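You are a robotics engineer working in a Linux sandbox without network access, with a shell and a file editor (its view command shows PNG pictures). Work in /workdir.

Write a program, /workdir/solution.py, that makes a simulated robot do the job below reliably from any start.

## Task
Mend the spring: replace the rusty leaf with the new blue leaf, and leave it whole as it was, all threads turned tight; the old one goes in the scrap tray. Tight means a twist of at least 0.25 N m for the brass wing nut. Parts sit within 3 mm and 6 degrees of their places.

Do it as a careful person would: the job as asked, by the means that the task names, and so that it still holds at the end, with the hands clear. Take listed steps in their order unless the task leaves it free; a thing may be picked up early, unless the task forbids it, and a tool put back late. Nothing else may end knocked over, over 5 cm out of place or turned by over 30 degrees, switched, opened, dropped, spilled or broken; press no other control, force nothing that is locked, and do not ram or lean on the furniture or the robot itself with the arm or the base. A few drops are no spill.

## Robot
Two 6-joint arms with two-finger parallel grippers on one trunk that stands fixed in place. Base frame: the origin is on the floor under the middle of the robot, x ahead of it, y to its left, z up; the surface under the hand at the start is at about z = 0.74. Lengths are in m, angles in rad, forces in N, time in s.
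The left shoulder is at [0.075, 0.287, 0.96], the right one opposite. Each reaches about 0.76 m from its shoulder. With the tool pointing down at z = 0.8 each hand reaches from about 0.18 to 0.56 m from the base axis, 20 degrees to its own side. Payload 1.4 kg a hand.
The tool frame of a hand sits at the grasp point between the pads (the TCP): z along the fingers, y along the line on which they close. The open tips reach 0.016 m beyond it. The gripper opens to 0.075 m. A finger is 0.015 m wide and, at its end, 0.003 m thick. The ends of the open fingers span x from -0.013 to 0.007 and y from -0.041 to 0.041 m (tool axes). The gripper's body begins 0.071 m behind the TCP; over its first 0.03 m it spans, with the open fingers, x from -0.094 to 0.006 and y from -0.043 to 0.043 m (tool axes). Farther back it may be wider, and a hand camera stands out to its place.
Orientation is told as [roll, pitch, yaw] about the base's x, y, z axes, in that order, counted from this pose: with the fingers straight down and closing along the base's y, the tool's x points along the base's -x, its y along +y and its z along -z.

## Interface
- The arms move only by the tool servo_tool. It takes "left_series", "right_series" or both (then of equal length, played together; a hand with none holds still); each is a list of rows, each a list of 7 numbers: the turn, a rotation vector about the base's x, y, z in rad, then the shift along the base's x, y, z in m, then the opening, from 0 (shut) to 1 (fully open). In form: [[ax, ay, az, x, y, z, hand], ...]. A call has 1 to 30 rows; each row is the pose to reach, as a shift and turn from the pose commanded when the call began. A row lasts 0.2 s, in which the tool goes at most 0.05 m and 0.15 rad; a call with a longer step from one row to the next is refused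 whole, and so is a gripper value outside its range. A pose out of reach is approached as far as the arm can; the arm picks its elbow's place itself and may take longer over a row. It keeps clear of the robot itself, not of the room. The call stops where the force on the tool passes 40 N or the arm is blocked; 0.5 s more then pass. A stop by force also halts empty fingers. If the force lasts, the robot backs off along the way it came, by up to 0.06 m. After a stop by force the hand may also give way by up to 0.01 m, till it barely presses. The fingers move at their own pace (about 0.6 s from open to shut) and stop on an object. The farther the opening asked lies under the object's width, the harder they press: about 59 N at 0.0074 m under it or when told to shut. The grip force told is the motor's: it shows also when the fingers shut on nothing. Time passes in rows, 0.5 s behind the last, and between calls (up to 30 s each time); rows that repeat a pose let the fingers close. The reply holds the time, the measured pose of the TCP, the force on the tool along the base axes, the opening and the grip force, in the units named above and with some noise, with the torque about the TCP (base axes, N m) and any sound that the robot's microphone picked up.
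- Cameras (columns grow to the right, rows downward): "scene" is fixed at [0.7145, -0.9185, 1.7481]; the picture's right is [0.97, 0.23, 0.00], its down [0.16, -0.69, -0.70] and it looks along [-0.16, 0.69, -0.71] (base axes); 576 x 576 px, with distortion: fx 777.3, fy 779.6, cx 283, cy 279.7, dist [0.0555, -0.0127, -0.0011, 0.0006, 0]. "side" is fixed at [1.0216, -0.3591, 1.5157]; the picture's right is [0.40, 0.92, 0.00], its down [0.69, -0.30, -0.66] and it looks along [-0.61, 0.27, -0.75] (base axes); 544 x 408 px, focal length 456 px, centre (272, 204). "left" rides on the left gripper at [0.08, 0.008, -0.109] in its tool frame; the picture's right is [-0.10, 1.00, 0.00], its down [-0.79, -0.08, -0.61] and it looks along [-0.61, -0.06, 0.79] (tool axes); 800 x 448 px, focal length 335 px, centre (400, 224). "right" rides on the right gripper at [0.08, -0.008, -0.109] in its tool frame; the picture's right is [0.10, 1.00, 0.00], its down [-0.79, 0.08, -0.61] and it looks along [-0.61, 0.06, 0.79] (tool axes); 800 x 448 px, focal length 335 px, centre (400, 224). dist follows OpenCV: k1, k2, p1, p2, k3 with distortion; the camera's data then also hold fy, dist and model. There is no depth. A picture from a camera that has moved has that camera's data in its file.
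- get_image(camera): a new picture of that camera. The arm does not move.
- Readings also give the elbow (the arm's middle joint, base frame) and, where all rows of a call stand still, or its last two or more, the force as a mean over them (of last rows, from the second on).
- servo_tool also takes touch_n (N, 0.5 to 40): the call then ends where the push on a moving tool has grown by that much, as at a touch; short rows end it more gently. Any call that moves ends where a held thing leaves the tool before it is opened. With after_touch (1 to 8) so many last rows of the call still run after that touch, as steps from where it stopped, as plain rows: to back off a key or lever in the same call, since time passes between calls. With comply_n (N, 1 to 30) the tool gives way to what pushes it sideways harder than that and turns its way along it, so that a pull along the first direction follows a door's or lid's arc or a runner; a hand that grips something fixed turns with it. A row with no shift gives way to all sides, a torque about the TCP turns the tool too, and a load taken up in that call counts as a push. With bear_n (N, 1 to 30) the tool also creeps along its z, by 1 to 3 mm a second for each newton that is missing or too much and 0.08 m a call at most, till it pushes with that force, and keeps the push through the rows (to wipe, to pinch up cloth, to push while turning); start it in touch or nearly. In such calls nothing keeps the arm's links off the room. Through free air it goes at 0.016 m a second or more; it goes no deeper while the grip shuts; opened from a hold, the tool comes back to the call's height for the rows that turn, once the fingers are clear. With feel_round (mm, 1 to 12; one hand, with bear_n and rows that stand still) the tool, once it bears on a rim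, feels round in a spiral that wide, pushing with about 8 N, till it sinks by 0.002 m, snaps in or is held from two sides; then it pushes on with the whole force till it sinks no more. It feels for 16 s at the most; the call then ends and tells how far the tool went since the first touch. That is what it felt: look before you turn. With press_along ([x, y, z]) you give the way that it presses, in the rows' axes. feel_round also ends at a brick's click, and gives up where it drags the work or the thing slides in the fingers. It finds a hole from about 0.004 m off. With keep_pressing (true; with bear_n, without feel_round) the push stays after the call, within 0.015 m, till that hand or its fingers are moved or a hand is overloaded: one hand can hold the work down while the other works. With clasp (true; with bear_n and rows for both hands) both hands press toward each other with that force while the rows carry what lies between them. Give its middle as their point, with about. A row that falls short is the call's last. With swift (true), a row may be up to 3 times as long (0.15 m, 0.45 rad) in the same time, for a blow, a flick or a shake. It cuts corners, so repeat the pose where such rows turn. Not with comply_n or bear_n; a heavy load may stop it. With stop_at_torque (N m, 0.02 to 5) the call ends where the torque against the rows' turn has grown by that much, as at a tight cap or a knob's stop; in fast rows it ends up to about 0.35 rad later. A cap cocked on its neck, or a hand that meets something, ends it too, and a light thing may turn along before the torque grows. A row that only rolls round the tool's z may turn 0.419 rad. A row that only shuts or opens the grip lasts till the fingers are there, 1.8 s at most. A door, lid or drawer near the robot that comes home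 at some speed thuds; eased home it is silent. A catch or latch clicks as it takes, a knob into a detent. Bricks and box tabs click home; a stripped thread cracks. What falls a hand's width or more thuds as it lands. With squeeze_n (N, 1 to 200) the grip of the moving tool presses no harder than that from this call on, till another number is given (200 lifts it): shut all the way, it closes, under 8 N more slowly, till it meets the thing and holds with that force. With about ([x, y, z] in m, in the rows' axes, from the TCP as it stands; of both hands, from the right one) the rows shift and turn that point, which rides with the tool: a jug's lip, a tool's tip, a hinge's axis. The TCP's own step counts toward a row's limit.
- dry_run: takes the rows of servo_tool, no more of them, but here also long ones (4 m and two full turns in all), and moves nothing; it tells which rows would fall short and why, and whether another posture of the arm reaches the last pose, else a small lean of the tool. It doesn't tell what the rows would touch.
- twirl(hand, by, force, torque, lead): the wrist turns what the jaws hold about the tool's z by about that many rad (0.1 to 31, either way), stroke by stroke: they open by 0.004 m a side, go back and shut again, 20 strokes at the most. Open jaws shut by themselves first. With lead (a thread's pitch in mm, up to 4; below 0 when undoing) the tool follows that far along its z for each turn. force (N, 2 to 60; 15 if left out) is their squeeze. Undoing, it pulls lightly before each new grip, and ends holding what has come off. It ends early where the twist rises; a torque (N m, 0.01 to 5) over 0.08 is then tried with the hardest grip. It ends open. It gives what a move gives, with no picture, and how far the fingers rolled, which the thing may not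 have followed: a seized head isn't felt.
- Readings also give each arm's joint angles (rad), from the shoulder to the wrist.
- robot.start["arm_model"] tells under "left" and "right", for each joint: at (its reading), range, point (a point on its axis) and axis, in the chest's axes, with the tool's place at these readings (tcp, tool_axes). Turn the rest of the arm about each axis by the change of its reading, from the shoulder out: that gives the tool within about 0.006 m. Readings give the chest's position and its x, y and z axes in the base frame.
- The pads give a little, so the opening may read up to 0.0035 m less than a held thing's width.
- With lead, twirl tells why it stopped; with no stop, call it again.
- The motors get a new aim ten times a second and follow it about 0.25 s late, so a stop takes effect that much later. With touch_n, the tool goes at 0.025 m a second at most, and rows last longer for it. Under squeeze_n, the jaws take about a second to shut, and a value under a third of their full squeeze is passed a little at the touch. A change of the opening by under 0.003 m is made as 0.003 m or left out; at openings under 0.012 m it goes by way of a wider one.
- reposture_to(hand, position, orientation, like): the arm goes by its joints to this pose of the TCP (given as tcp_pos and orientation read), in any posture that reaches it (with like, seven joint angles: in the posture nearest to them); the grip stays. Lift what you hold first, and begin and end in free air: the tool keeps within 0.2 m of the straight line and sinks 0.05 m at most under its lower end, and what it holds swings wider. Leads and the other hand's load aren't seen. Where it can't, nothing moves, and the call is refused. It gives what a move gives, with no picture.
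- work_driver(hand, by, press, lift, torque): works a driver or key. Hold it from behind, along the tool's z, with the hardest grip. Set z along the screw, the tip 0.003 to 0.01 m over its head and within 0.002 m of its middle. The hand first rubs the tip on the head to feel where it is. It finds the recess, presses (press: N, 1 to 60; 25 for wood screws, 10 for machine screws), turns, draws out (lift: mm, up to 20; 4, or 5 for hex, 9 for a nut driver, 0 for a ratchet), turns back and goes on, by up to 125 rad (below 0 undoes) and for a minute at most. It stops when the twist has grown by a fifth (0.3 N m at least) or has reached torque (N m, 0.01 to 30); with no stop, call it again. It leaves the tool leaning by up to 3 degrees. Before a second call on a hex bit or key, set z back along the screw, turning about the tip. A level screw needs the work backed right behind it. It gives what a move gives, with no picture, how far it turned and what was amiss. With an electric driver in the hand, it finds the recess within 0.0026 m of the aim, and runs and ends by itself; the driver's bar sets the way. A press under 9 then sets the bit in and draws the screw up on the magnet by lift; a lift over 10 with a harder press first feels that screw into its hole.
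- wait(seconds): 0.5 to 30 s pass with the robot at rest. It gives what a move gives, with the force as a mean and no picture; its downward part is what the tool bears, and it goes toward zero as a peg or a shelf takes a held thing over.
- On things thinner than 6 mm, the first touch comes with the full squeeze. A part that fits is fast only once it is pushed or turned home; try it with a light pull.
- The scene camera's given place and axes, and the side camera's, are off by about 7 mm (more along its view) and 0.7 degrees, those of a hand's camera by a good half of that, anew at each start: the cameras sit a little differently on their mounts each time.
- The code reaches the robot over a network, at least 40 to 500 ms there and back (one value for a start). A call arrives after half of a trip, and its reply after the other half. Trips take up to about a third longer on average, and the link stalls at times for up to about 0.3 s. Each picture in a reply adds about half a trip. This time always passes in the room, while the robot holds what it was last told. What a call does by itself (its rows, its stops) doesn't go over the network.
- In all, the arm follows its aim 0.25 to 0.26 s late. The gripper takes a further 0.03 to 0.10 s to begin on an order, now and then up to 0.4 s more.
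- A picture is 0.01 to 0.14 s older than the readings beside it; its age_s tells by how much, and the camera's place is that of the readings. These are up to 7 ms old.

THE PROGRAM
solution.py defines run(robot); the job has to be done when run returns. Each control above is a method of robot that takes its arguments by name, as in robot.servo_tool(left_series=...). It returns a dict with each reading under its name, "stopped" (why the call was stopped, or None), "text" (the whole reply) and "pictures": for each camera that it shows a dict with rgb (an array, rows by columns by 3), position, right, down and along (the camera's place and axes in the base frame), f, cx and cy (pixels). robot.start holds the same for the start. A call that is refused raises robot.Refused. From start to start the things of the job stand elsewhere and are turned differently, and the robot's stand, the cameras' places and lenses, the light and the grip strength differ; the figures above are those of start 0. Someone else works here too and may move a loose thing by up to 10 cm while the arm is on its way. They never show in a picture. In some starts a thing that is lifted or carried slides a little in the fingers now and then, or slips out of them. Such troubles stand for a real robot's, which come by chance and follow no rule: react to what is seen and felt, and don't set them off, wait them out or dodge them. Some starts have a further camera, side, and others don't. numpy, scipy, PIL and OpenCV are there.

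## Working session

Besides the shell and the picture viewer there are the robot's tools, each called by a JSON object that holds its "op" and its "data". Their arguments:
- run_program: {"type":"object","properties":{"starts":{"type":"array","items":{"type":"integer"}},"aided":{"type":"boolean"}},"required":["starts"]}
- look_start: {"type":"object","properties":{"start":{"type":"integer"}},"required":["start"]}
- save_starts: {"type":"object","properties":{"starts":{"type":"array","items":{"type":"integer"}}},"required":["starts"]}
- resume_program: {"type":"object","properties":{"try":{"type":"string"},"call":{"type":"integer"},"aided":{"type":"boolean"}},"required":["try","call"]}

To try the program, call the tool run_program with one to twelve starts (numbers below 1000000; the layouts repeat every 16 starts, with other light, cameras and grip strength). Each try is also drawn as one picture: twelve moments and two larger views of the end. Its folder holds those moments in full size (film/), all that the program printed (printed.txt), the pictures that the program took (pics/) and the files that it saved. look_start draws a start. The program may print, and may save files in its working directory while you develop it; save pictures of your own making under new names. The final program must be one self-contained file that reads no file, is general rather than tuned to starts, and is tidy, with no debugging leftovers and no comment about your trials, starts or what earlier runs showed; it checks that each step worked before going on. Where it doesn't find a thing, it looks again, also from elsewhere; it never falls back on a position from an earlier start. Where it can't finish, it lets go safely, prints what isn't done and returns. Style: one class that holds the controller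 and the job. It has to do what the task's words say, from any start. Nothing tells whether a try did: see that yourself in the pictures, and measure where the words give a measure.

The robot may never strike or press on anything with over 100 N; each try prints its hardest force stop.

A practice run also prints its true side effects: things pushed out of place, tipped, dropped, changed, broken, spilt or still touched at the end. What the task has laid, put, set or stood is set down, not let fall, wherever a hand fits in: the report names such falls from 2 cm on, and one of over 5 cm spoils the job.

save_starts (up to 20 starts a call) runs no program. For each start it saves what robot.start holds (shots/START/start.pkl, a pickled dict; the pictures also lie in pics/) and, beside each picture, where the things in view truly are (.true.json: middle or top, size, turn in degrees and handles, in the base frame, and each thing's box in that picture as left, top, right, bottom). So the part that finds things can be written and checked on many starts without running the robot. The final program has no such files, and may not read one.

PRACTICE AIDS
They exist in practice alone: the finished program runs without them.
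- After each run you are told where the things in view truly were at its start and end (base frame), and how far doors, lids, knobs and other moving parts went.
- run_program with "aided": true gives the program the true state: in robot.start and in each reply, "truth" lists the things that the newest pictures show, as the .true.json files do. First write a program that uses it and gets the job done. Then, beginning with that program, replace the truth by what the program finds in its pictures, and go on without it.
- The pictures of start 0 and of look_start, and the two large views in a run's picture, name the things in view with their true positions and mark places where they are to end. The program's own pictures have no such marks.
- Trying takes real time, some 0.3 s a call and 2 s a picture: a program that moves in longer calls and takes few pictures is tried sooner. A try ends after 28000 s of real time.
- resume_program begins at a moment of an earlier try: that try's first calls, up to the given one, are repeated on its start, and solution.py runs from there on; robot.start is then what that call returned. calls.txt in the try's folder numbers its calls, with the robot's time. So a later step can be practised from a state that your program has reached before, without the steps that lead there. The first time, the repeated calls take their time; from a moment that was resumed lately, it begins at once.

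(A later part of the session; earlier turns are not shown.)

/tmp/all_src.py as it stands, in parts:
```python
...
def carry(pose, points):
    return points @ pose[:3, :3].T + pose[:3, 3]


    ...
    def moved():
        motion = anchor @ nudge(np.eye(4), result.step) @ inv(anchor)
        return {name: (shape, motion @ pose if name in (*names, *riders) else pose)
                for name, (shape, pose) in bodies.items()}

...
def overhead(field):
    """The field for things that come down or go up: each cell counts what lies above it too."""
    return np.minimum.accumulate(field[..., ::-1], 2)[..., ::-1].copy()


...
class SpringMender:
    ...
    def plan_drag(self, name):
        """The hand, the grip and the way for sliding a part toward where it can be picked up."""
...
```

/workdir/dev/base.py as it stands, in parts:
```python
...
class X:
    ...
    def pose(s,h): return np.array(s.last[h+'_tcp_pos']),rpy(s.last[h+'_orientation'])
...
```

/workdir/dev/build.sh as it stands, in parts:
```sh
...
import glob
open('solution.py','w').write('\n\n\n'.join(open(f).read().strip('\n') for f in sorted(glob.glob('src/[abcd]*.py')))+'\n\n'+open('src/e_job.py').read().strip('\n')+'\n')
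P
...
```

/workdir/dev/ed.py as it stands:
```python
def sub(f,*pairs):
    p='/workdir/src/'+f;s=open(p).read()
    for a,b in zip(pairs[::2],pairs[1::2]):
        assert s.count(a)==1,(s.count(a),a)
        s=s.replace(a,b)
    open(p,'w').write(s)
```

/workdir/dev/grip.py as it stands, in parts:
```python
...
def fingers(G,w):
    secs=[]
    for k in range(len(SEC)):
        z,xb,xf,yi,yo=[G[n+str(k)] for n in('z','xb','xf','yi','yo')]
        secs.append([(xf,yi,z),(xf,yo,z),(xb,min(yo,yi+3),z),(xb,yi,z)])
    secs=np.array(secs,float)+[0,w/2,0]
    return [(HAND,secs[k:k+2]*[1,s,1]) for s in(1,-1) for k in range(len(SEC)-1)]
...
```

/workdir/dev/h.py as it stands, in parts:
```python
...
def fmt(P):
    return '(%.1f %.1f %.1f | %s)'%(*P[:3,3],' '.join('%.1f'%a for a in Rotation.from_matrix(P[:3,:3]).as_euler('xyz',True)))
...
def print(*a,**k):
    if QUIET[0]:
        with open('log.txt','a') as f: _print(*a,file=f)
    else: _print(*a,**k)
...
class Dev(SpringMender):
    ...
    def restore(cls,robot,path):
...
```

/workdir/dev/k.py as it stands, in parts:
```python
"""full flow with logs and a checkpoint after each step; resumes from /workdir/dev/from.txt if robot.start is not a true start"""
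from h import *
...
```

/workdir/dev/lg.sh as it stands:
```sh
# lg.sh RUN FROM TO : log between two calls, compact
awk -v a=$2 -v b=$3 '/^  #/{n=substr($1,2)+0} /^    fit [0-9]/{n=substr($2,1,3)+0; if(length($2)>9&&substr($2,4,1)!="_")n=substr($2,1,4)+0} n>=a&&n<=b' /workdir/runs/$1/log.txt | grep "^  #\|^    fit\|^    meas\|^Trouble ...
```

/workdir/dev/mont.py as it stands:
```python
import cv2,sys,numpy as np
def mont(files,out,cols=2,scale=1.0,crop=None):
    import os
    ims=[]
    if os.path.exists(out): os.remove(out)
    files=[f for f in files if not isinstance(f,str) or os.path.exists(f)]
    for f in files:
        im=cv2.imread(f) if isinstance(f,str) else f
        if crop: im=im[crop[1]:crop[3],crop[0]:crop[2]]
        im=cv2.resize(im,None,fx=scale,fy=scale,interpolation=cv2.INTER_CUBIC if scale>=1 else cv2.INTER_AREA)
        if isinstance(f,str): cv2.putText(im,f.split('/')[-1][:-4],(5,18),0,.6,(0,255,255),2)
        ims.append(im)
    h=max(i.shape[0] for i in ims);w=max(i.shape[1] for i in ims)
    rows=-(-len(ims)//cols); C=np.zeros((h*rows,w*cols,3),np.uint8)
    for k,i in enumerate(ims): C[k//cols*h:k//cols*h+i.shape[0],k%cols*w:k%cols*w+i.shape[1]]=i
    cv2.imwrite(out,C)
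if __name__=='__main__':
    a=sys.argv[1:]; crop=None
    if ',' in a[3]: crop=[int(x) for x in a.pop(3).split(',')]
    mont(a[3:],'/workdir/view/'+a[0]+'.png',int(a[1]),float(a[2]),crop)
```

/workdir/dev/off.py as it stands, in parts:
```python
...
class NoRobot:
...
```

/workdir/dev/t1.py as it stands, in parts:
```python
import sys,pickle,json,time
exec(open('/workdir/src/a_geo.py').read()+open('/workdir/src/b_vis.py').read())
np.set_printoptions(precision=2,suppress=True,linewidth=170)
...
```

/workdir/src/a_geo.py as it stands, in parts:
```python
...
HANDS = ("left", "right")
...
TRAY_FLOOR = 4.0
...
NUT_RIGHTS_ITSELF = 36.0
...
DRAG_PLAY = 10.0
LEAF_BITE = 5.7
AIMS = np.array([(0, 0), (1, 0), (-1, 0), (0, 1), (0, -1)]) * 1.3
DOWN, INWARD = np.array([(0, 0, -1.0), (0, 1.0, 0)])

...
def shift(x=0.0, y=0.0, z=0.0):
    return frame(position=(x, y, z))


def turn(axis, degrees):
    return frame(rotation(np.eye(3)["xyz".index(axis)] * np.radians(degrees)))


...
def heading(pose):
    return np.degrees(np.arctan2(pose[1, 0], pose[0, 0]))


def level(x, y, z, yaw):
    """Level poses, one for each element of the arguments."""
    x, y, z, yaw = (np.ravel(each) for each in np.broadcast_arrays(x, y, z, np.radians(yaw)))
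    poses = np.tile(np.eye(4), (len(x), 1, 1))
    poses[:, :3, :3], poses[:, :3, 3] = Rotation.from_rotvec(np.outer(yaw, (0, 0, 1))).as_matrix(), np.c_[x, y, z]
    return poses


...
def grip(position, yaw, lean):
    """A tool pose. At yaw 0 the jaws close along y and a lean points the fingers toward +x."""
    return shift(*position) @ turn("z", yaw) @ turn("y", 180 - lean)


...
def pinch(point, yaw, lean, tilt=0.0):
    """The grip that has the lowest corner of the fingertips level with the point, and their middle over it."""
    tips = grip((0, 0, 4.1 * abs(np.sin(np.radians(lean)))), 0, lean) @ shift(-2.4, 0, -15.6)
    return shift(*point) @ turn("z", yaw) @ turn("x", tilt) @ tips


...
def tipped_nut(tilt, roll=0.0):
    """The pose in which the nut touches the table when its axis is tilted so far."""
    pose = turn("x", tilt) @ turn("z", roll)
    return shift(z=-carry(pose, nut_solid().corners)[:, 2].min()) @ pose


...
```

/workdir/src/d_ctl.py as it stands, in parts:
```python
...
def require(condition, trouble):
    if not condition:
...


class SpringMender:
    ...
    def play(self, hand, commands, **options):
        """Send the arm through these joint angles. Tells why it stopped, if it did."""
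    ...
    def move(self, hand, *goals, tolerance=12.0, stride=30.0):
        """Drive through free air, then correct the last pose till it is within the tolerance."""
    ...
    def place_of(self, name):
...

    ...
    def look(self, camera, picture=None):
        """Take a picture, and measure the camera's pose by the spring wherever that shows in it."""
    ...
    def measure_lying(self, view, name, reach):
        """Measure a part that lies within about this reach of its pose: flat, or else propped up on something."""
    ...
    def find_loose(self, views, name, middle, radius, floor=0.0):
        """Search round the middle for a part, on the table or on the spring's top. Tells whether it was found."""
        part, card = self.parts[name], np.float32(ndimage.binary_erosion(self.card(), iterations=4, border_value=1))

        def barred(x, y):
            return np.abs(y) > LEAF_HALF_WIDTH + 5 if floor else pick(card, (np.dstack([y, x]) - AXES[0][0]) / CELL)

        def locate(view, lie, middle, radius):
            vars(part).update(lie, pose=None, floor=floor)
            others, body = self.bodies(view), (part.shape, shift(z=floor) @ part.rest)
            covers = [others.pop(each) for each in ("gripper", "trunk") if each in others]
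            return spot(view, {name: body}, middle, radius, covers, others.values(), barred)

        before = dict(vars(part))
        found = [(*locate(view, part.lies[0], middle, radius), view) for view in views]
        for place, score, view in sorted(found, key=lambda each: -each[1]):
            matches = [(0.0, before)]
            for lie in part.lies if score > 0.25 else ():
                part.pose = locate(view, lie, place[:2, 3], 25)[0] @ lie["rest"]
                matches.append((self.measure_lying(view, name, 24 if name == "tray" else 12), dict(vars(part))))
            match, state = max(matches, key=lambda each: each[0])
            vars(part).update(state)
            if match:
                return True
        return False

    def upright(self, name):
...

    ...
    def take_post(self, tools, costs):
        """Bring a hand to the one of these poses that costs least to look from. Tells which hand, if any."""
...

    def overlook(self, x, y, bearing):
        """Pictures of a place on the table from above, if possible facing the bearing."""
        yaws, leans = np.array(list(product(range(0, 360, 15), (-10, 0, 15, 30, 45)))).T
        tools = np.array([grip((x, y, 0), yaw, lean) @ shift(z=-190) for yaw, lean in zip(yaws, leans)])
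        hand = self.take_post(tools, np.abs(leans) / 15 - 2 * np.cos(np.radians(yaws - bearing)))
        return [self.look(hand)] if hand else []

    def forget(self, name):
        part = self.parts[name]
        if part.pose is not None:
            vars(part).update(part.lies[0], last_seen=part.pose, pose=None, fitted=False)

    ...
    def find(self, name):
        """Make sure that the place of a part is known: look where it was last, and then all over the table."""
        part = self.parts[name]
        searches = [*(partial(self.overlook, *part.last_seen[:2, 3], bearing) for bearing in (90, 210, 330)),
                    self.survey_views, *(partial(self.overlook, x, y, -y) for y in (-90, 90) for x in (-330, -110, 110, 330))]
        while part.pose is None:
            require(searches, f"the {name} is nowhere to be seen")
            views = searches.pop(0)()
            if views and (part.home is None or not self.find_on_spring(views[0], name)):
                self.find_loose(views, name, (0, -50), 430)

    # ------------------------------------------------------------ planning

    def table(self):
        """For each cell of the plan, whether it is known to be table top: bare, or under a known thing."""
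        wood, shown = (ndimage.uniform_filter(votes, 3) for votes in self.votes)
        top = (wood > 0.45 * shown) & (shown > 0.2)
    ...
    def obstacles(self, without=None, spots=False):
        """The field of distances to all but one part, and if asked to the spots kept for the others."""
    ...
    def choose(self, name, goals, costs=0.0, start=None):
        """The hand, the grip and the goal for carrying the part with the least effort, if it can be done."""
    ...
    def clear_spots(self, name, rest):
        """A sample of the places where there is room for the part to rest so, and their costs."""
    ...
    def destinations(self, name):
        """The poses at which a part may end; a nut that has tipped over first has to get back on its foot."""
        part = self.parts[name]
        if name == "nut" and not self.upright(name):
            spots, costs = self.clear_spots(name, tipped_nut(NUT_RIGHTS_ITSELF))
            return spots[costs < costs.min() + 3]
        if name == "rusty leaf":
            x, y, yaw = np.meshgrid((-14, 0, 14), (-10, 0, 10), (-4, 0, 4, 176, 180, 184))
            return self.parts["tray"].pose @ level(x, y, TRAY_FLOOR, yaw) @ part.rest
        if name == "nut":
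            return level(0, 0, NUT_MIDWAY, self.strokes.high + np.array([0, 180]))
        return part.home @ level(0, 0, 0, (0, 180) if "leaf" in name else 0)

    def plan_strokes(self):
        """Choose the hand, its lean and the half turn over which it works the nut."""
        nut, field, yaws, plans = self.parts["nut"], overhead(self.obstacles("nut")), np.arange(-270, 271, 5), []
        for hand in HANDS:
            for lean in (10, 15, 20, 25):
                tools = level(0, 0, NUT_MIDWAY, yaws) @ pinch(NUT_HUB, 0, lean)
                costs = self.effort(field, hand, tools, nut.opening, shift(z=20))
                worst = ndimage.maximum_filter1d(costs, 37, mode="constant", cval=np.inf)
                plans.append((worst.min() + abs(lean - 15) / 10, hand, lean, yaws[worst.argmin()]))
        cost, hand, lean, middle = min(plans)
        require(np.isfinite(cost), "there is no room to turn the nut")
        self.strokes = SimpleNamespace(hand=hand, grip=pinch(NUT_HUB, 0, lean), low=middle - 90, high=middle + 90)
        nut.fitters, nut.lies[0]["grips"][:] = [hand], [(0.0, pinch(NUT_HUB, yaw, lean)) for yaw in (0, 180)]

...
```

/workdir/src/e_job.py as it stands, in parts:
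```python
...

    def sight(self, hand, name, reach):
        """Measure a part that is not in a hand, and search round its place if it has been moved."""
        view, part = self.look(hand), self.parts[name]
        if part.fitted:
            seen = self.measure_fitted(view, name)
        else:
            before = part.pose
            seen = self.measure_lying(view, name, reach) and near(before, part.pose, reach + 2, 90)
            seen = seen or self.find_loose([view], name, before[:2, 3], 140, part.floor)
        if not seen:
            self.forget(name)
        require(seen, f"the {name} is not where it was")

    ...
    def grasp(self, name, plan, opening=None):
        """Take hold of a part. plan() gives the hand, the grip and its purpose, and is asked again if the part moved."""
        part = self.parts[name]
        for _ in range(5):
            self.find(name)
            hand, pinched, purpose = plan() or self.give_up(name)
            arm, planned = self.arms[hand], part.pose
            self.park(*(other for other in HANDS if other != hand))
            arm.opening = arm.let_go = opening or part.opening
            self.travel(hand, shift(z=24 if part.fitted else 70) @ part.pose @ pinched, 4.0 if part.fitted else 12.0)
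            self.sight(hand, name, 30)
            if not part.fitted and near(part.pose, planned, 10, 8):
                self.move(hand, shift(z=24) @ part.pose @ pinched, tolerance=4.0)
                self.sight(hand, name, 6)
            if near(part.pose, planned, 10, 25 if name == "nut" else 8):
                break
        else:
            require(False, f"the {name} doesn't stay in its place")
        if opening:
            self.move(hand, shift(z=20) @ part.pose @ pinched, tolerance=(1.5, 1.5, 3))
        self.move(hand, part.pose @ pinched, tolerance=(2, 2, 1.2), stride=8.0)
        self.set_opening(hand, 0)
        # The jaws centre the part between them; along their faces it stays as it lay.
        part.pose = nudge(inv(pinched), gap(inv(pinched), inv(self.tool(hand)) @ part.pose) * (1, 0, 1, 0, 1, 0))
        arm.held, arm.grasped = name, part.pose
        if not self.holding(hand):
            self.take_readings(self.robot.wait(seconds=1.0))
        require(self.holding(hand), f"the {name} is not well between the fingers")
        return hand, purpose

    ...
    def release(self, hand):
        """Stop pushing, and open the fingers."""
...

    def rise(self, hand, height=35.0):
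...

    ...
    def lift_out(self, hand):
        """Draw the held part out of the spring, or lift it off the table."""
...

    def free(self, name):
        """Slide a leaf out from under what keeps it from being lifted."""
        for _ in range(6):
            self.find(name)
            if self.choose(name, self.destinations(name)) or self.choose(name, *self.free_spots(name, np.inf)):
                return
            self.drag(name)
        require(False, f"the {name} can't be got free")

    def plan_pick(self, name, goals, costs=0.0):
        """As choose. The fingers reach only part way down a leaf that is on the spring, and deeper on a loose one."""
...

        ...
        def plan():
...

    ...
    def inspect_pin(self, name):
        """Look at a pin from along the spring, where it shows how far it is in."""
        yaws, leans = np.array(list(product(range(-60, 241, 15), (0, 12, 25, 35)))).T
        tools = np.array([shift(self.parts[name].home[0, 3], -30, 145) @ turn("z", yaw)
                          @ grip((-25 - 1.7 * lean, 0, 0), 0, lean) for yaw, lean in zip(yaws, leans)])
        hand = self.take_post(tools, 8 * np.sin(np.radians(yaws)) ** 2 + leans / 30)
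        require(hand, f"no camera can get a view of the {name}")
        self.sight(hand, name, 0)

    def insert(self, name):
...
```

```bash
cd /workdir; cp -r src src_bak10; cat dev/ed.py; cat > /tmp/e1.py <<'P'
import sys;sys.path.insert(0,'/workdir/dev')
from ed import sub
sub('d_ctl.py','''                matches.append((self.measure_lying(view, name, 24 if name == "tray" else 12), dict(vars(part))))
''','''                match = self.measure_lying(view, name, 24 if name == "tray" else 12)
                matches.append((match * (1.1 if lie["rest"] is before["rest"] else 1), dict(vars(part))))
''','''    def forget(self, name):
''','''    def look_along(self, point, bearing, back):
        """Pictures of a point from a little above it and about this far back, if possible in line with the bearing."""
        yaws, leans = np.array(list(product(range(0, 360, 15), (0, 12, 25, 35)))).T
        tools = np.array([shift(*point) @ turn("z", yaw) @ grip((-back - 1.7 * lean, 0, 60), 0, lean)
                          for yaw, lean in zip(yaws, leans)])
        hand = self.take_post(tools, 8 * np.sin(np.radians(yaws - bearing)) ** 2 + leans / 30)
        return [self.look(hand)] if hand else []

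    def forget(self, name):
''','''                self.find_loose(views, name, (0, -50), 430)

''','''                self.find_loose(views, name, (0, -50), 430)
            if part.pose is not None and "leaf" in name and not part.fitted and not part.floor:
                # Only from its side does a leaf show for sure which way up it lies.
                middle = part.pose[:2, 3]
                self.find_loose(self.look_along((*middle, 25), heading(part.pose) + 90, 125), name, middle, 25)

''','''    def plan_strokes(self):
''','''    def turnings(self, name, poses):
        """Ways to turn a leaf end over end where it lies on its back: the hand, its grips, and the effort at each pose.

        The hand lifts one end till the leaf hangs, tilts to swing it past the plumb line, and comes down in an arc.
        """
        part, field = self.parts[name], overhead(self.obstacles(name))
        handle = part.shape.corners[:, 0].max() - 24
        length, angles = 2 * handle + 24, np.radians(np.arange(0, 91, 10))
        for hand, yaw, (end, first, last) in product(HANDS, (0, 180), ((-1, 40, -5), (1, -5, 40))):
            way = [pinch((end * handle, 0, height), 0, first) for height in (2.3, length + 15)]
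            way += [pinch((end * (handle - 2 * handle * np.sin(angle)), 0, 2.3 + (length + 12) * np.cos(angle)), 0, last)
                    for angle in angles]
            way = inv(part.rest) @ turn("z", yaw) @ way
            yield hand, way, np.max([self.effort(field, hand, poses @ way[k], part.opening) for k in (0, 1, 2, 6, -1)], 0)

    def plan_turn(self, name):
        hand, way, effort = min(self.turnings(name, self.parts[name].pose[None]), key=lambda each: each[2][0])
        return (hand, way[0], way[1:]) if np.isfinite(effort[0]) and not self.parts[name].floor else None

    def plan_strokes(self):
''','''        """The poses at which a part may end; a nut that has tipped over first has to get back on its foot."""
        part = self.parts[name]
        if name == "nut" and not self.upright(name):
            spots, costs = self.clear_spots(name, tipped_nut(NUT_RIGHTS_ITSELF))
            return spots[costs < costs.min() + 3]
        if name == "rusty leaf":
            x, y, yaw = np.meshgrid((-14, 0, 14), (-10, 0, 10), (-4, 0, 4, 176, 180, 184))
            return self.parts["tray"].pose @ level(x, y, TRAY_FLOOR, yaw) @ part.rest
        if name == "nut":
''','''        """The poses at which a part may end; one that has fallen over first goes to where it can be righted."""
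        part = self.parts[name]
        if name == "rusty leaf":
            x, y, yaw = np.meshgrid((-14, 0, 14), (-10, 0, 10), (-4, 0, 4, 176, 180, 184))
            return self.parts["tray"].pose @ level(x, y, TRAY_FLOOR, yaw) @ part.rest
        if not self.upright(name):
            spots, costs = self.clear_spots(name, tipped_nut(NUT_RIGHTS_ITSELF) if name == "nut" else part.rest)
            if name != "nut":
                costs += np.min([efforts for _, _, efforts in self.turnings(name, spots)], 0)
            return spots[costs < costs.min() + 3]
        if name == "nut":
''')
sub('e_job.py','''    def free(self, name):
''','''    def turn_over(self, name):
        """Turn a leaf that lies on its back, in a grip so light that it swivels between the fingers."""
        hand, way = self.grasp(name, partial(self.plan_turn, name))
        arm, place = self.arms[hand], self.place_of(name)
        place = level(*place[:2, 3], 0, heading(place))[0] @ self.parts[name].rest
        try:
            self.play(hand, [arm.command], squeeze_n=SWIVEL_SQUEEZE)
            self.move(hand, *place @ way, stride=12.0, tolerance=4.0)
        finally:
            self.play(hand, [arm.command], squeeze_n=200)
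        self.release(hand)
        self.parts[name].pose = place
        self.forget(name)
        self.rise(hand)

    def free(self, name):
''','''        for _ in range(6):
            self.find(name)
            if self.choose(name, self.destinations(name)):
                hand, goal = self.grasp(name, lambda: self.plan_pick(name, self.destinations(name)))
                self.lift_out(hand)
                if name != "nut" or self.upright(name):
''','''        for _ in range(8):
            self.find(name)
            ready = self.upright(name) or name == "rusty leaf"
            if not ready and "leaf" in name and self.plan_turn(name):
                self.turn_over(name)
            elif self.choose(name, self.destinations(name)):
                hand, goal = self.grasp(name, lambda: self.plan_pick(name, self.destinations(name)))
                self.lift_out(hand)
                if self.upright(name) or name == "rusty leaf":
''','''        yaws, leans = np.array(list(product(range(-60, 241, 15), (0, 12, 25, 35)))).T
        tools = np.array([shift(self.parts[name].home[0, 3], -30, 145) @ turn("z", yaw)
                          @ grip((-25 - 1.7 * lean, 0, 0), 0, lean) for yaw, lean in zip(yaws, leans)])
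        hand = self.take_post(tools, 8 * np.sin(np.radians(yaws)) ** 2 + leans / 30)
        require(hand, f"no camera can get a view of the {name}")
        self.sight(hand, name, 0)
''','''        views = self.look_along((self.parts[name].home[0, 3], -30, 85), 0, 25)
        require(views, f"no camera can get a view of the {name}")
        self.sight(views[0], name, 0)
''','''    def sight(self, hand, name, reach):
        """Measure a part that is not in a hand, and search round its place if it has been moved."""
        view, part = self.look(hand), self.parts[name]
''','''    def sight(self, view, name, reach):
        """Measure a part that is not in a hand, and search round its place if it has been moved."""
        part = self.parts[name]
''')
sub('a_geo.py','LEAF_BITE = 5.7\n','LEAF_BITE = 5.7\nSWIVEL_SQUEEZE = 15.0\n')
P
python3 /tmp/e1.py; sed -i 's/self.sight(hand, /self.sight(self.look(hand), /' src/e_job.py; grep -n "sight(" src/*.py; ls runs/040_start312/cp_*; grep -n "DROP\|Trouble" runs/040_start312/log.txt | head -20
```

```text
def sub(f,*pairs):
    p='/workdir/src/'+f;s=open(p).read()
    for a,b in zip(pairs[::2],pairs[1::2]):
        assert s.count(a)==1,(s.count(a),a)
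        s=s.replace(a,b)
    open(p,'w').write(s)
src/e_job.py:4:    def sight(self, view, name, reach):
src/e_job.py:32:            self.sight(self.look(hand), name, 30)
src/e_job.py:35:                self.sight(self.look(hand), name, 6)
src/e_job.py:136:        self.sight(self.look(hand), name, 10)
src/e_job.py:287:                self.sight(self.look(hand), "nut", 0)
src/e_job.py:380:        self.sight(views[0], name, 0)
runs/040_start312/cp_1.pkl
runs/040_start312/cp_2.pkl
runs/040_start312/cp_3.pkl
runs/040_start312/cp_4.pkl
runs/040_start312/cp_5.pkl
runs/040_start312/cp_6.pkl
runs/040_start312/cp_7.pkl
runs/040_start312/cp_r202.pkl
runs/040_start312/cp_r240.pkl
runs/040_start312/cp_r249.pkl
runs/040_start312/cp_r277.pkl
runs/040_start312/cp_r305.pkl
runs/040_start312/cp_r316.pkl
runs/040_start312/cp_r333.pkl
runs/040_start312/cp_r346.pkl
runs/040_start312/cp_r376.pkl
runs/040_start312/cp_r397.pkl
runs/040_start312/cp_r410.pkl
runs/040_start312/cp_r430.pkl
runs/040_start312/cp_r456.pkl
263:  #198 DROP rusty leaf (-0.0 -1.2 93.5 | -0.4 0.4 -0.1)
291:Trouble: dropped
346:  #236 DROP blue leaf (4.6 -30.7 126.9 | 0.6 -1.1 -0.5)
371:Trouble: dropped
425:Trouble: the blue leaf is not where it was
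490:Trouble: the blue leaf is not well between the fingers
570:Trouble: something is in the left hand's way
608:Trouble: the blue leaf is not well between the fingers
671:Trouble: something is in the left hand's way
711:Trouble: the blue leaf is not well between the fingers
793:Trouble: the blue leaf doesn't stay in its place
860:Trouble: something is in the left hand's way
905:Trouble: something is in the left hand's way
965:Trouble: something is in the left hand's way
1044:Trouble: the blue leaf doesn't stay in its place
```

```bash
cd /workdir; printf '/workdir/runs/040_start312/cp_r240.pkl 7 8\n/workdir/runs/046_start413/cp_7.pkl 7 9\n' > dev/from.txt; python3 -c "
import sys;sys.path.insert(0,'dev')
import k"
```

```text
(no output)
```

{"op": "resume_program", "data": {"try": "040_start312", "call": 240}}

```text
start 312: the program ran to its end; ended at 659 s after 19 calls; force stops 0; side effects: none; picture: runs/048_start312/film.png
truly, at the start (base frame, m): long black leaf middle [0.399, 0.188, 0.804], turned -45.0 degrees; blue leaf middle [0.348, 0.264, 0.749], turned -133.0 degrees; short black leaf middle [0.399, 0.188, 0.826], turned -45.0 degrees; red clip pin middle [0.318, 0.259, 0.824], turned -45.0 degrees; red clip pin middle [0.471, 0.107, 0.824], turned -45.0 degrees; brass wing nut middle [0.399, 0.188, 0.844], turned -45.0 degrees; rusty leaf middle [0.399, 0.188, 0.815], turned -45.0 degrees; scrap top [0.495, -0.099, 0.744], turned -45.0 degrees; scrap tray middle [0.495, -0.099, 0.752], turned -45.0 degrees; leaflet middle [0.651, 0.403, 0.873], turned -46.0 degrees
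truly, at the end (base frame, m): 
[#244 zero-size array to reduction operation minimum which has no identity] [#246 zero-size array to reduction operation minimum which has no identity] [#248 zero-size array to reduction operation minimum which has no identity] [#249 zero-size array to reduction operation minimum which has no identity] [#250 zero-size array to reduction operation minimum which has no identity] [#251 zero-size array to reduction operation minimum which has no identity] [#252 zero-size array to reduction operation minimum which has no identity] [#253 zero-size array to reduction operation minimum which has no identity] [#254 zero-size array to reduction operation minimum which has no identity] [#255 zero-size array to reduction operation minimum which has no identity] [#256 zero-size array to reduction operation minimum which has no identity] [#257 zero-size array to reduction operation minimum which has no identity] t=659 real=97
```

```bash
cd /workdir; sh dev/lg.sh 048_start312 240 246 150; grep -A14 '^!!' runs/048_start312/log.txt | head -24 | cut -c1-150; python3 dev/mont.py a 2 0.6 runs/048_start312/ov_24*
```

```text
#241 l -> (6 -18 190) off [-1.4 0.1 -1.1] F [ 2 0 -0] w 59.8 
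fit 242 stand n 1215 s0.89 a0.74 [0.2 0.2 -0.0 | -0.23 -0.25 0.17]
fit 242 blue leaf n 428 s0.50 a0.29 [0.5 -0.7 0.0 | -0.17 0.54 2.52]
meas blue leaf 0.00 (0.0 0.0 84.0 | 0.0 0.0 0.0) 
fit 242 blue leaf n 318 s0.50 a0.30 [0.3 0.9 -3.6 | -0.70 0.88 3.11]
meas blue leaf 0.00 (0.0 0.0 84.0 | 0.0 0.0 0.0) 
fit 242 blue leaf n 477 s0.50 a0.18 [0.2 0.9 -0.3 | -4.74 -1.30 2.47]
meas blue leaf 0.00 (0.0 0.0 84.0 | 0.0 0.0 0.0) 
fit 242 blue leaf n 329 s0.88 a0.63 [0.9 -2.0 -0.1 | 0.23 -0.02 -2.56]
meas blue leaf 0.55 (7.4 -61.8 17.3 | 0.2 -0.0 -2.6) 
fit 242 blue leaf n 335 s0.90 a0.66 [1.0 -2.2 1.1 | 0.29 3.62 -2.03]
meas blue leaf 0.60 (7.5 -61.9 18.5 | 0.2 3.6 -2.0) 
fit 242 blue leaf n 261 s0.90 a0.65 [0.8 -2.4 -2.9 | 10.29 4.63 -1.83]
meas blue leaf 0.59 (7.4 -62.2 14.5 | 10.2 4.8 -1.4) 
fit 242 blue leaf n 397 s0.99 a0.66 [0.0 -0.3 -1.4 | 5.07 0.92 0.24]
meas blue leaf 0.66 (7.2 -62.2 13.1 | 15.3 5.6 -1.0) 
fit 242 blue leaf n 332 s0.95 a0.91 [0.6 1.2 0.4 | -0.04 0.05 1.93]
meas blue leaf 0.86 (7.1 -61.0 -0.4 | 180.0 -0.0 -1.9) 
#243 l -> (7 -186 85) off [0.1 -3.2 0.3] F [1 1 1] w 59.8 
fit 244 stand n 456 s0.87 a0.77 [0.0 -1.8 0.8 | -0.61 -0.16 -0.24]
fit 244 blue leaf n 193 s0.92 a0.74 [-0.5 1.7 -0.0 | 0.03 0.13 -0.11]
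meas blue leaf 0.68 (6.6 -72.4 17.4 | 0.0 0.1 -0.1) 
fit 244 blue leaf n 147 s0.94 a0.75 [3.6 -5.4 0.1 | 0.21 0.25 -2.07]
meas blue leaf 0.71 (7.8 -62.4 -0.1 | -179.8 -0.3 -1.9) 
Trouble: zero-size array to reduction operation minimum which has no identity
#246 l -> (6 -187 119) off [0.6 -0.1 -0.2] F [-0 -1 -1] w 59.8 
=== step 7 put on the blue leaf
Trouble: zero-size array to reduction operation minimum which has no identity
!! #244 Traceback (most recent call last):
  File "/workdir/dev/k.py", line 36, in go
    try: action()
         ~~~~~~^^
  File "/workdir/dev/k.py", line 10, in go
    print('=== step',k,title);step();s.checkpoint(str(k+1));_print('%d:#%d'%(k,s.robot.n),end=' ');s.dump()
                              ~~~~^^
  File "/tmp/all_src.py", line 1761, in stack
    hand, goal = self.fetch(name)
                 ~~~~~~~~~~^^^^^^
  File "/tmp/all_src.py", line 1626, in fetch
    elif self.choose(name, *self.free_spots(name, np.inf)):
                            ~~~~~~~~~~~~~~~^^^^^^^^^^^^^^
  File "/tmp/all_src.py", line 1321, in free_spots
    return spots, costs + np.minimum(self.onward(name, spots, self.destinations(name)), dead_end)
--
!! #246 Traceback (most recent call last):
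  File "/workdir/dev/k.py", line 36, in go
    try: action()
         ~~~~~~^^
  File "/workdir/dev/k.py", line 10, in go
    print('=== step',k,title);step();s.checkpoint(str(k+1));_print('%d:#%d'%(k,s.robot.n),end=' ');s.dump()
                              ~~~~^^
  File "/tmp/all_src.py", line 1761, in stack
```

View /workdir/view/a.png

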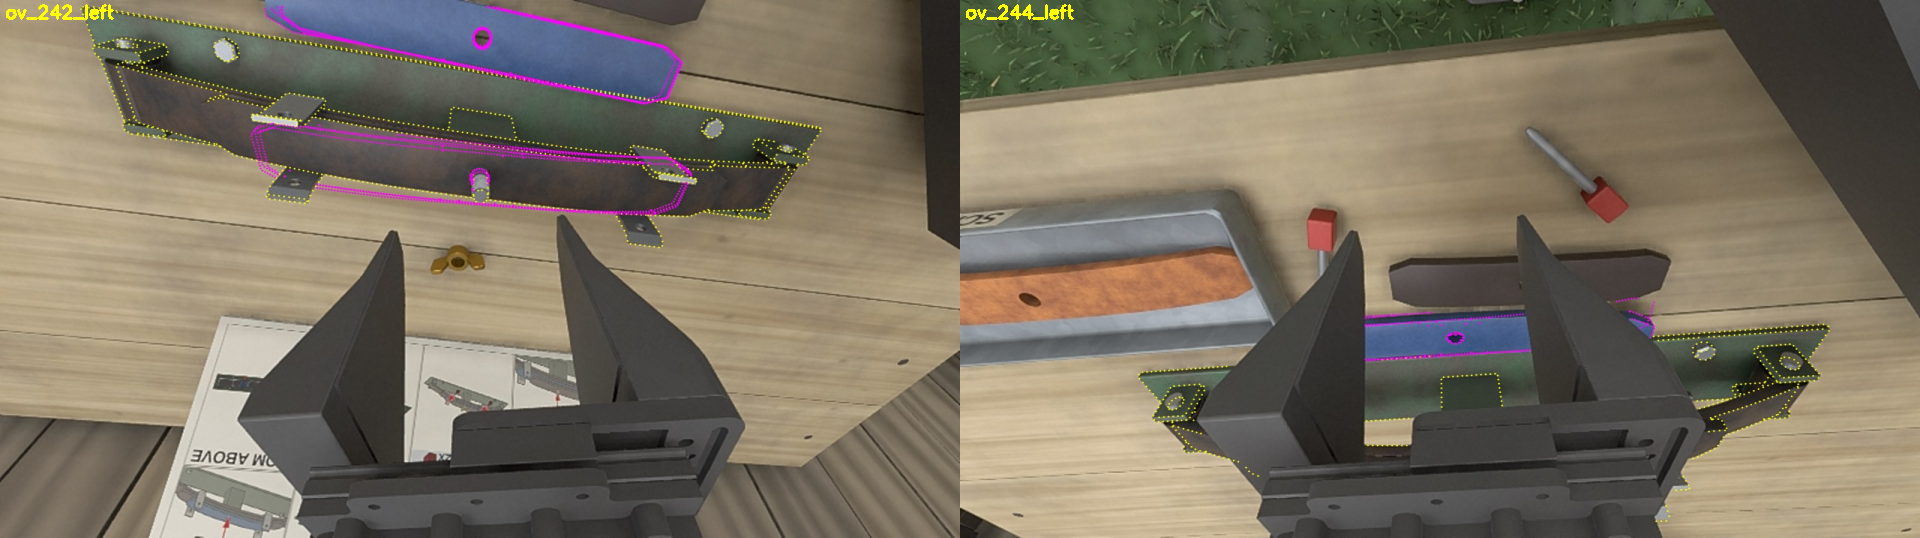

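```bash
cd /workdir; cat > /tmp/e2.py <<'P'
import sys;sys.path.insert(0,'/workdir/dev')
from ed import sub
import re
s=open('/workdir/src/d_ctl.py').read()
a=s.index('    def look_along');b=s.index('    def forget')
open('/workdir/src/d_ctl.py','w').write(s[:a]+s[b:])
sub('d_ctl.py','''    def overlook(self, x, y, bearing):
        """Pictures of a place on the table from above, if possible facing the bearing."""''','''    def overlook(self, x, y, *bearings, slant=0):
        """Pictures of a place on the table from above, if possible at this slant and facing one of the bearings."""''',
'''        hand = self.take_post(tools, np.abs(leans) / 15 - 2 * np.cos(np.radians(yaws - bearing)))
''','''        facing = np.cos(np.radians(np.subtract.outer(yaws, bearings))).max(1)
        hand = self.take_post(tools, np.abs(leans - slant) / 15 - 3 * facing)
''','''                middle = part.pose[:2, 3]
                self.find_loose(self.look_along((*middle, 25), heading(part.pose) + 90, 125), name, middle, 25)
''','''                middle, yaw = part.pose[:2, 3], heading(part.pose)
                self.find_loose(self.overlook(*middle, yaw - 90, yaw + 90, slant=30), name, middle, 25)
''')
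sub('e_job.py','''        views = self.look_along((self.parts[name].home[0, 3], -30, 85), 0, 25)
        require(views, f"no camera can get a view of the {name}")
        self.sight(views[0], name, 0)
''','''        yaws, leans = np.array(list(product(range(-60, 241, 15), (0, 12, 25, 35)))).T
        tools = np.array([shift(self.parts[name].home[0, 3], -30, 145) @ turn("z", yaw)
                          @ grip((-25 - 1.7 * lean, 0, 0), 0, lean) for yaw, lean in zip(yaws, leans)])
        hand = self.take_post(tools, 8 * np.sin(np.radians(yaws)) ** 2 + leans / 30)
        require(hand, f"no camera can get a view of the {name}")
        self.sight(hand, name, 0)
''','''    def sight(self, view, name, reach):
        """Measure a part that is not in a hand, and search round its place if it has been moved."""
        part = self.parts[name]
''','''    def sight(self, hand, name, reach):
        """Measure a part that is not in a hand, and search round its place if it has been moved."""
        view, part = self.look(hand), self.parts[name]
''')
P
python3 /tmp/e2.py; sed -i 's/self.sight(self.look(hand), /self.sight(hand, /' src/e_job.py
cat > /tmp/t1.py <<'P'
import sys;sys.path.insert(0,'/workdir/dev')
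from off import *
s=Dev.restore(NoRobot(),'/workdir/runs/048_start312/cp_r246.pkl')
name='blue leaf';part=s.parts[name];print(fmt(part.pose))
spots,costs=s.clear_spots(name,part.rest);print(len(spots))
field=overhead(s.obstacles(name))
for hand,way,c in s.turnings(name,spots):
    print(hand,[int(np.isfinite(s.effort(field,hand,spots@way[k],53)).sum()) for k in (0,1,2,6,-1)],np.isfinite(c).sum())
cv2.imwrite('/workdir/view/a.png',plan(s,[(carry(p,part.shape.corners),(255,0,255)) for p in spots[:60]]))
P
python3 /tmp/t1.py
```

```text
(7.8 -62.4 -0.1 | -179.8 -0.3 -1.9)
3000
left [413, 521, 0, 711, 747] 0
left [747, 0, 771, 783, 413] 0
left [435, 518, 0, 700, 756] 0
left [756, 0, 819, 803, 435] 0
right [53, 0, 0, 0, 0] 0
right [0, 0, 0, 0, 53] 0
right [47, 0, 0, 0, 0] 0
right [0, 0, 0, 0, 47] 0
```

View /workdir/view/a.png

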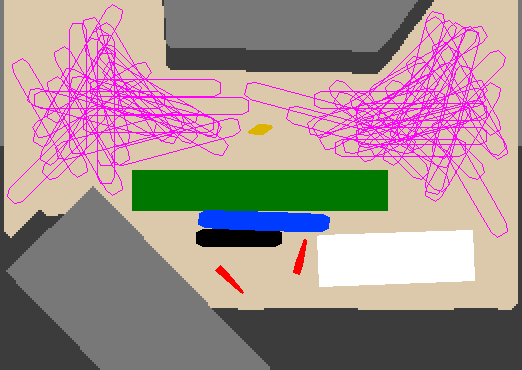

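```bash
cd /workdir; cat > /tmp/e3.py <<'P'
s=open('/workdir/src/d_ctl.py').read()
a=s.index('        length, angles = 2 * handle + 24');b=s.index('    def plan_turn')
new='''        length, angles = 2 * handle + 24, np.radians(np.arange(0, 91, 10))
        places = np.c_[handle * (1 - 2 * np.sin(angles)), 0 * angles, 2.3 + (length + 12) * np.cos(angles)]
        places = np.vstack([(handle, 0, 2.3), places[0], places])
        for hand, yaw, end in product(HANDS, (0, 180), (1, -1)):
            leans = np.interp(range(len(places)), (0, 1, 2, 4, 9), (10, 10, 55, 55, 35) if end > 0 else (35, 55, 10, 10, 10))
            way = inv(part.rest) @ turn("z", yaw) @ [pinch(place * (end, 1, 1), 0, lean) for place, lean in zip(places, leans)]
            yield hand, way, np.max([self.effort(field, hand, poses @ way[k], part.opening) for k in (0, 1, 2, 6, -1)], 0)

'''
open('/workdir/src/d_ctl.py','w').write(s[:a]+new+s[b:])
P
python3 /tmp/e3.py; cat >> /tmp/t1.py <<'P'
t=time.time();d=s.destinations(name);print(len(d),time.time()-t);print(s.plan_turn(name));pl=s.choose(name,d);print(pl and (pl[0],fmt(pl[2])))
cv2.imwrite('/workdir/view/a.png',plan(s,[(carry(p,part.shape.corners),(255,0,255)) for p in d[:60]]))
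P
python3 /tmp/t1.py
```

```text
(7.8 -62.4 -0.1 | -179.8 -0.3 -1.9)
3000
left [975, 60, 791, 793, 465] 13
left [465, 615, 283, 1029, 975] 61
left [966, 61, 833, 814, 498] 20
left [498, 612, 289, 1037, 966] 57
right [0, 0, 0, 0, 34] 0
right [34, 45, 0, 0, 0] 0
right [0, 0, 0, 0, 28] 0
right [28, 35, 0, 0, 0] 0
65 1.6553678512573242
None
None
```

```bash
cd /workdir; cat > /tmp/t2.py <<'P'
import sys;sys.path.insert(0,'/workdir/dev')
from off import *
s=Dev.restore(NoRobot(),'/workdir/runs/048_start312/cp_r246.pkl')
name='blue leaf';part=s.parts[name];print(fmt(part.pose))
spots,costs=s.clear_spots(name,part.rest)
field=overhead(s.obstacles(name))
for z in (160,250):
  print(z,[(l,int(np.isfinite(s.effort(field,'left',spots@inv(part.rest)@pinch((106,0,z),0,l),53)).sum())) for l in (0,5,10,15,20,25,30,40,50,60,70)])
for s.daring in (0,1):
  t=time.time();pl=s.plan_drag(name);print(pl and (pl[0],fmt(part.rest@pl[1]),fmt(pl[2][-1])),time.time()-t)
P
python3 /tmp/t2.py
```

```text
(7.8 -62.4 -0.1 | -179.8 -0.3 -1.9)
160 [(0, 795), (5, 886), (10, 966), (15, 1013), (20, 1048), (25, 1051), (30, 1035), (40, 990), (50, 947), (60, 913), (70, 868)]
250 [(0, 0), (5, 0), (10, 64), (15, 222), (20, 426), (25, 581), (30, 698), (40, 772), (50, 790), (60, 807), (70, 819)]
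('right', '(73.2 -3.6 20.8 | -163.2 38.8 10.7)', '(-92.2 7.6 0.0 | 180.0 0.0 -46.9)') 5.741167306900024
('left', '(98.3 -0.0 23.3 | -180.0 15.0 -180.0)', '(-102.2 27.6 0.0 | 180.0 0.0 -56.9)') 6.461442470550537
```

```bash
cd /workdir; python3 - <<'P'
import sys;sys.path.insert(0,'/workdir/dev')
from ed import sub
sub('d_ctl.py','(10, 10, 55, 55, 35) if end > 0 else (35, 55, 10, 10, 10)','(15, 25, 70, 70, 30) if end > 0 else (30, 70, 25, 25, 15)')
P
python3 /tmp/t1.py
```

```text
(7.8 -62.4 -0.1 | -179.8 -0.3 -1.9)
3000
left [981, 578, 819, 804, 535] 165
left [535, 664, 451, 944, 981] 121
left [986, 612, 856, 834, 567] 190
left [567, 644, 442, 981, 986] 111
right [0, 0, 0, 6, 16] 0
right [16, 121, 0, 0, 0] 0
right [0, 0, 0, 5, 15] 0
right [15, 123, 0, 0, 0] 0
329 1.8072378635406494
None
None
```

{"op": "resume_program", "data": {"try": "040_start312", "call": 240}}

```text
start 312: the program ran to its end; ended at 997 s after 191 calls; force stops 0; side effects: none; picture: runs/049_start312/film.png
truly, at the start (base frame, m): long black leaf middle [0.399, 0.188, 0.804], turned -45.0 degrees; blue leaf middle [0.348, 0.264, 0.749], turned -133.0 degrees; short black leaf middle [0.399, 0.188, 0.826], turned -45.0 degrees; red clip pin middle [0.318, 0.259, 0.824], turned -45.0 degrees; red clip pin middle [0.471, 0.107, 0.824], turned -45.0 degrees; brass wing nut middle [0.399, 0.188, 0.844], turned -45.0 degrees; rusty leaf middle [0.399, 0.188, 0.815], turned -45.0 degrees; scrap top [0.495, -0.099, 0.744], turned -45.0 degrees; scrap tray middle [0.495, -0.099, 0.752], turned -45.0 degrees; leaflet middle [0.651, 0.403, 0.873], turned -46.0 degrees
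truly, at the end (base frame, m): long black leaf middle [0.399, 0.188, 0.804], turned -45.0 degrees; blue leaf middle [0.4, 0.188, 0.815], turned 135.0 degrees; short black leaf middle [0.295, 0.141, 0.746], turned -48.0 degrees; red clip pin middle [0.23, 0.106, 0.747], turned -180.0 degrees; red clip pin middle [0.361, 0.036, 0.747], turned -58.0 degrees; brass wing nut middle [0.484, 0.27, 0.752], turned -29.0 degrees; rusty leaf middle [0.482, -0.091, 0.753], turned -44.0 degrees; scrap top [0.493, -0.101, 0.744], turned -44.0 degrees; leaflet middle [0.651, 0.403, 0.873], turned -46.0 degrees; scrap tray middle [0.493, -0.101, 0.752], turned -44.0 degrees
[#255 the blue leaf is not well between the fingers] [#282 the blue leaf is not well between the fingers] [#298 something is in the left hand's way] 7:#431 t=997 real=305
```

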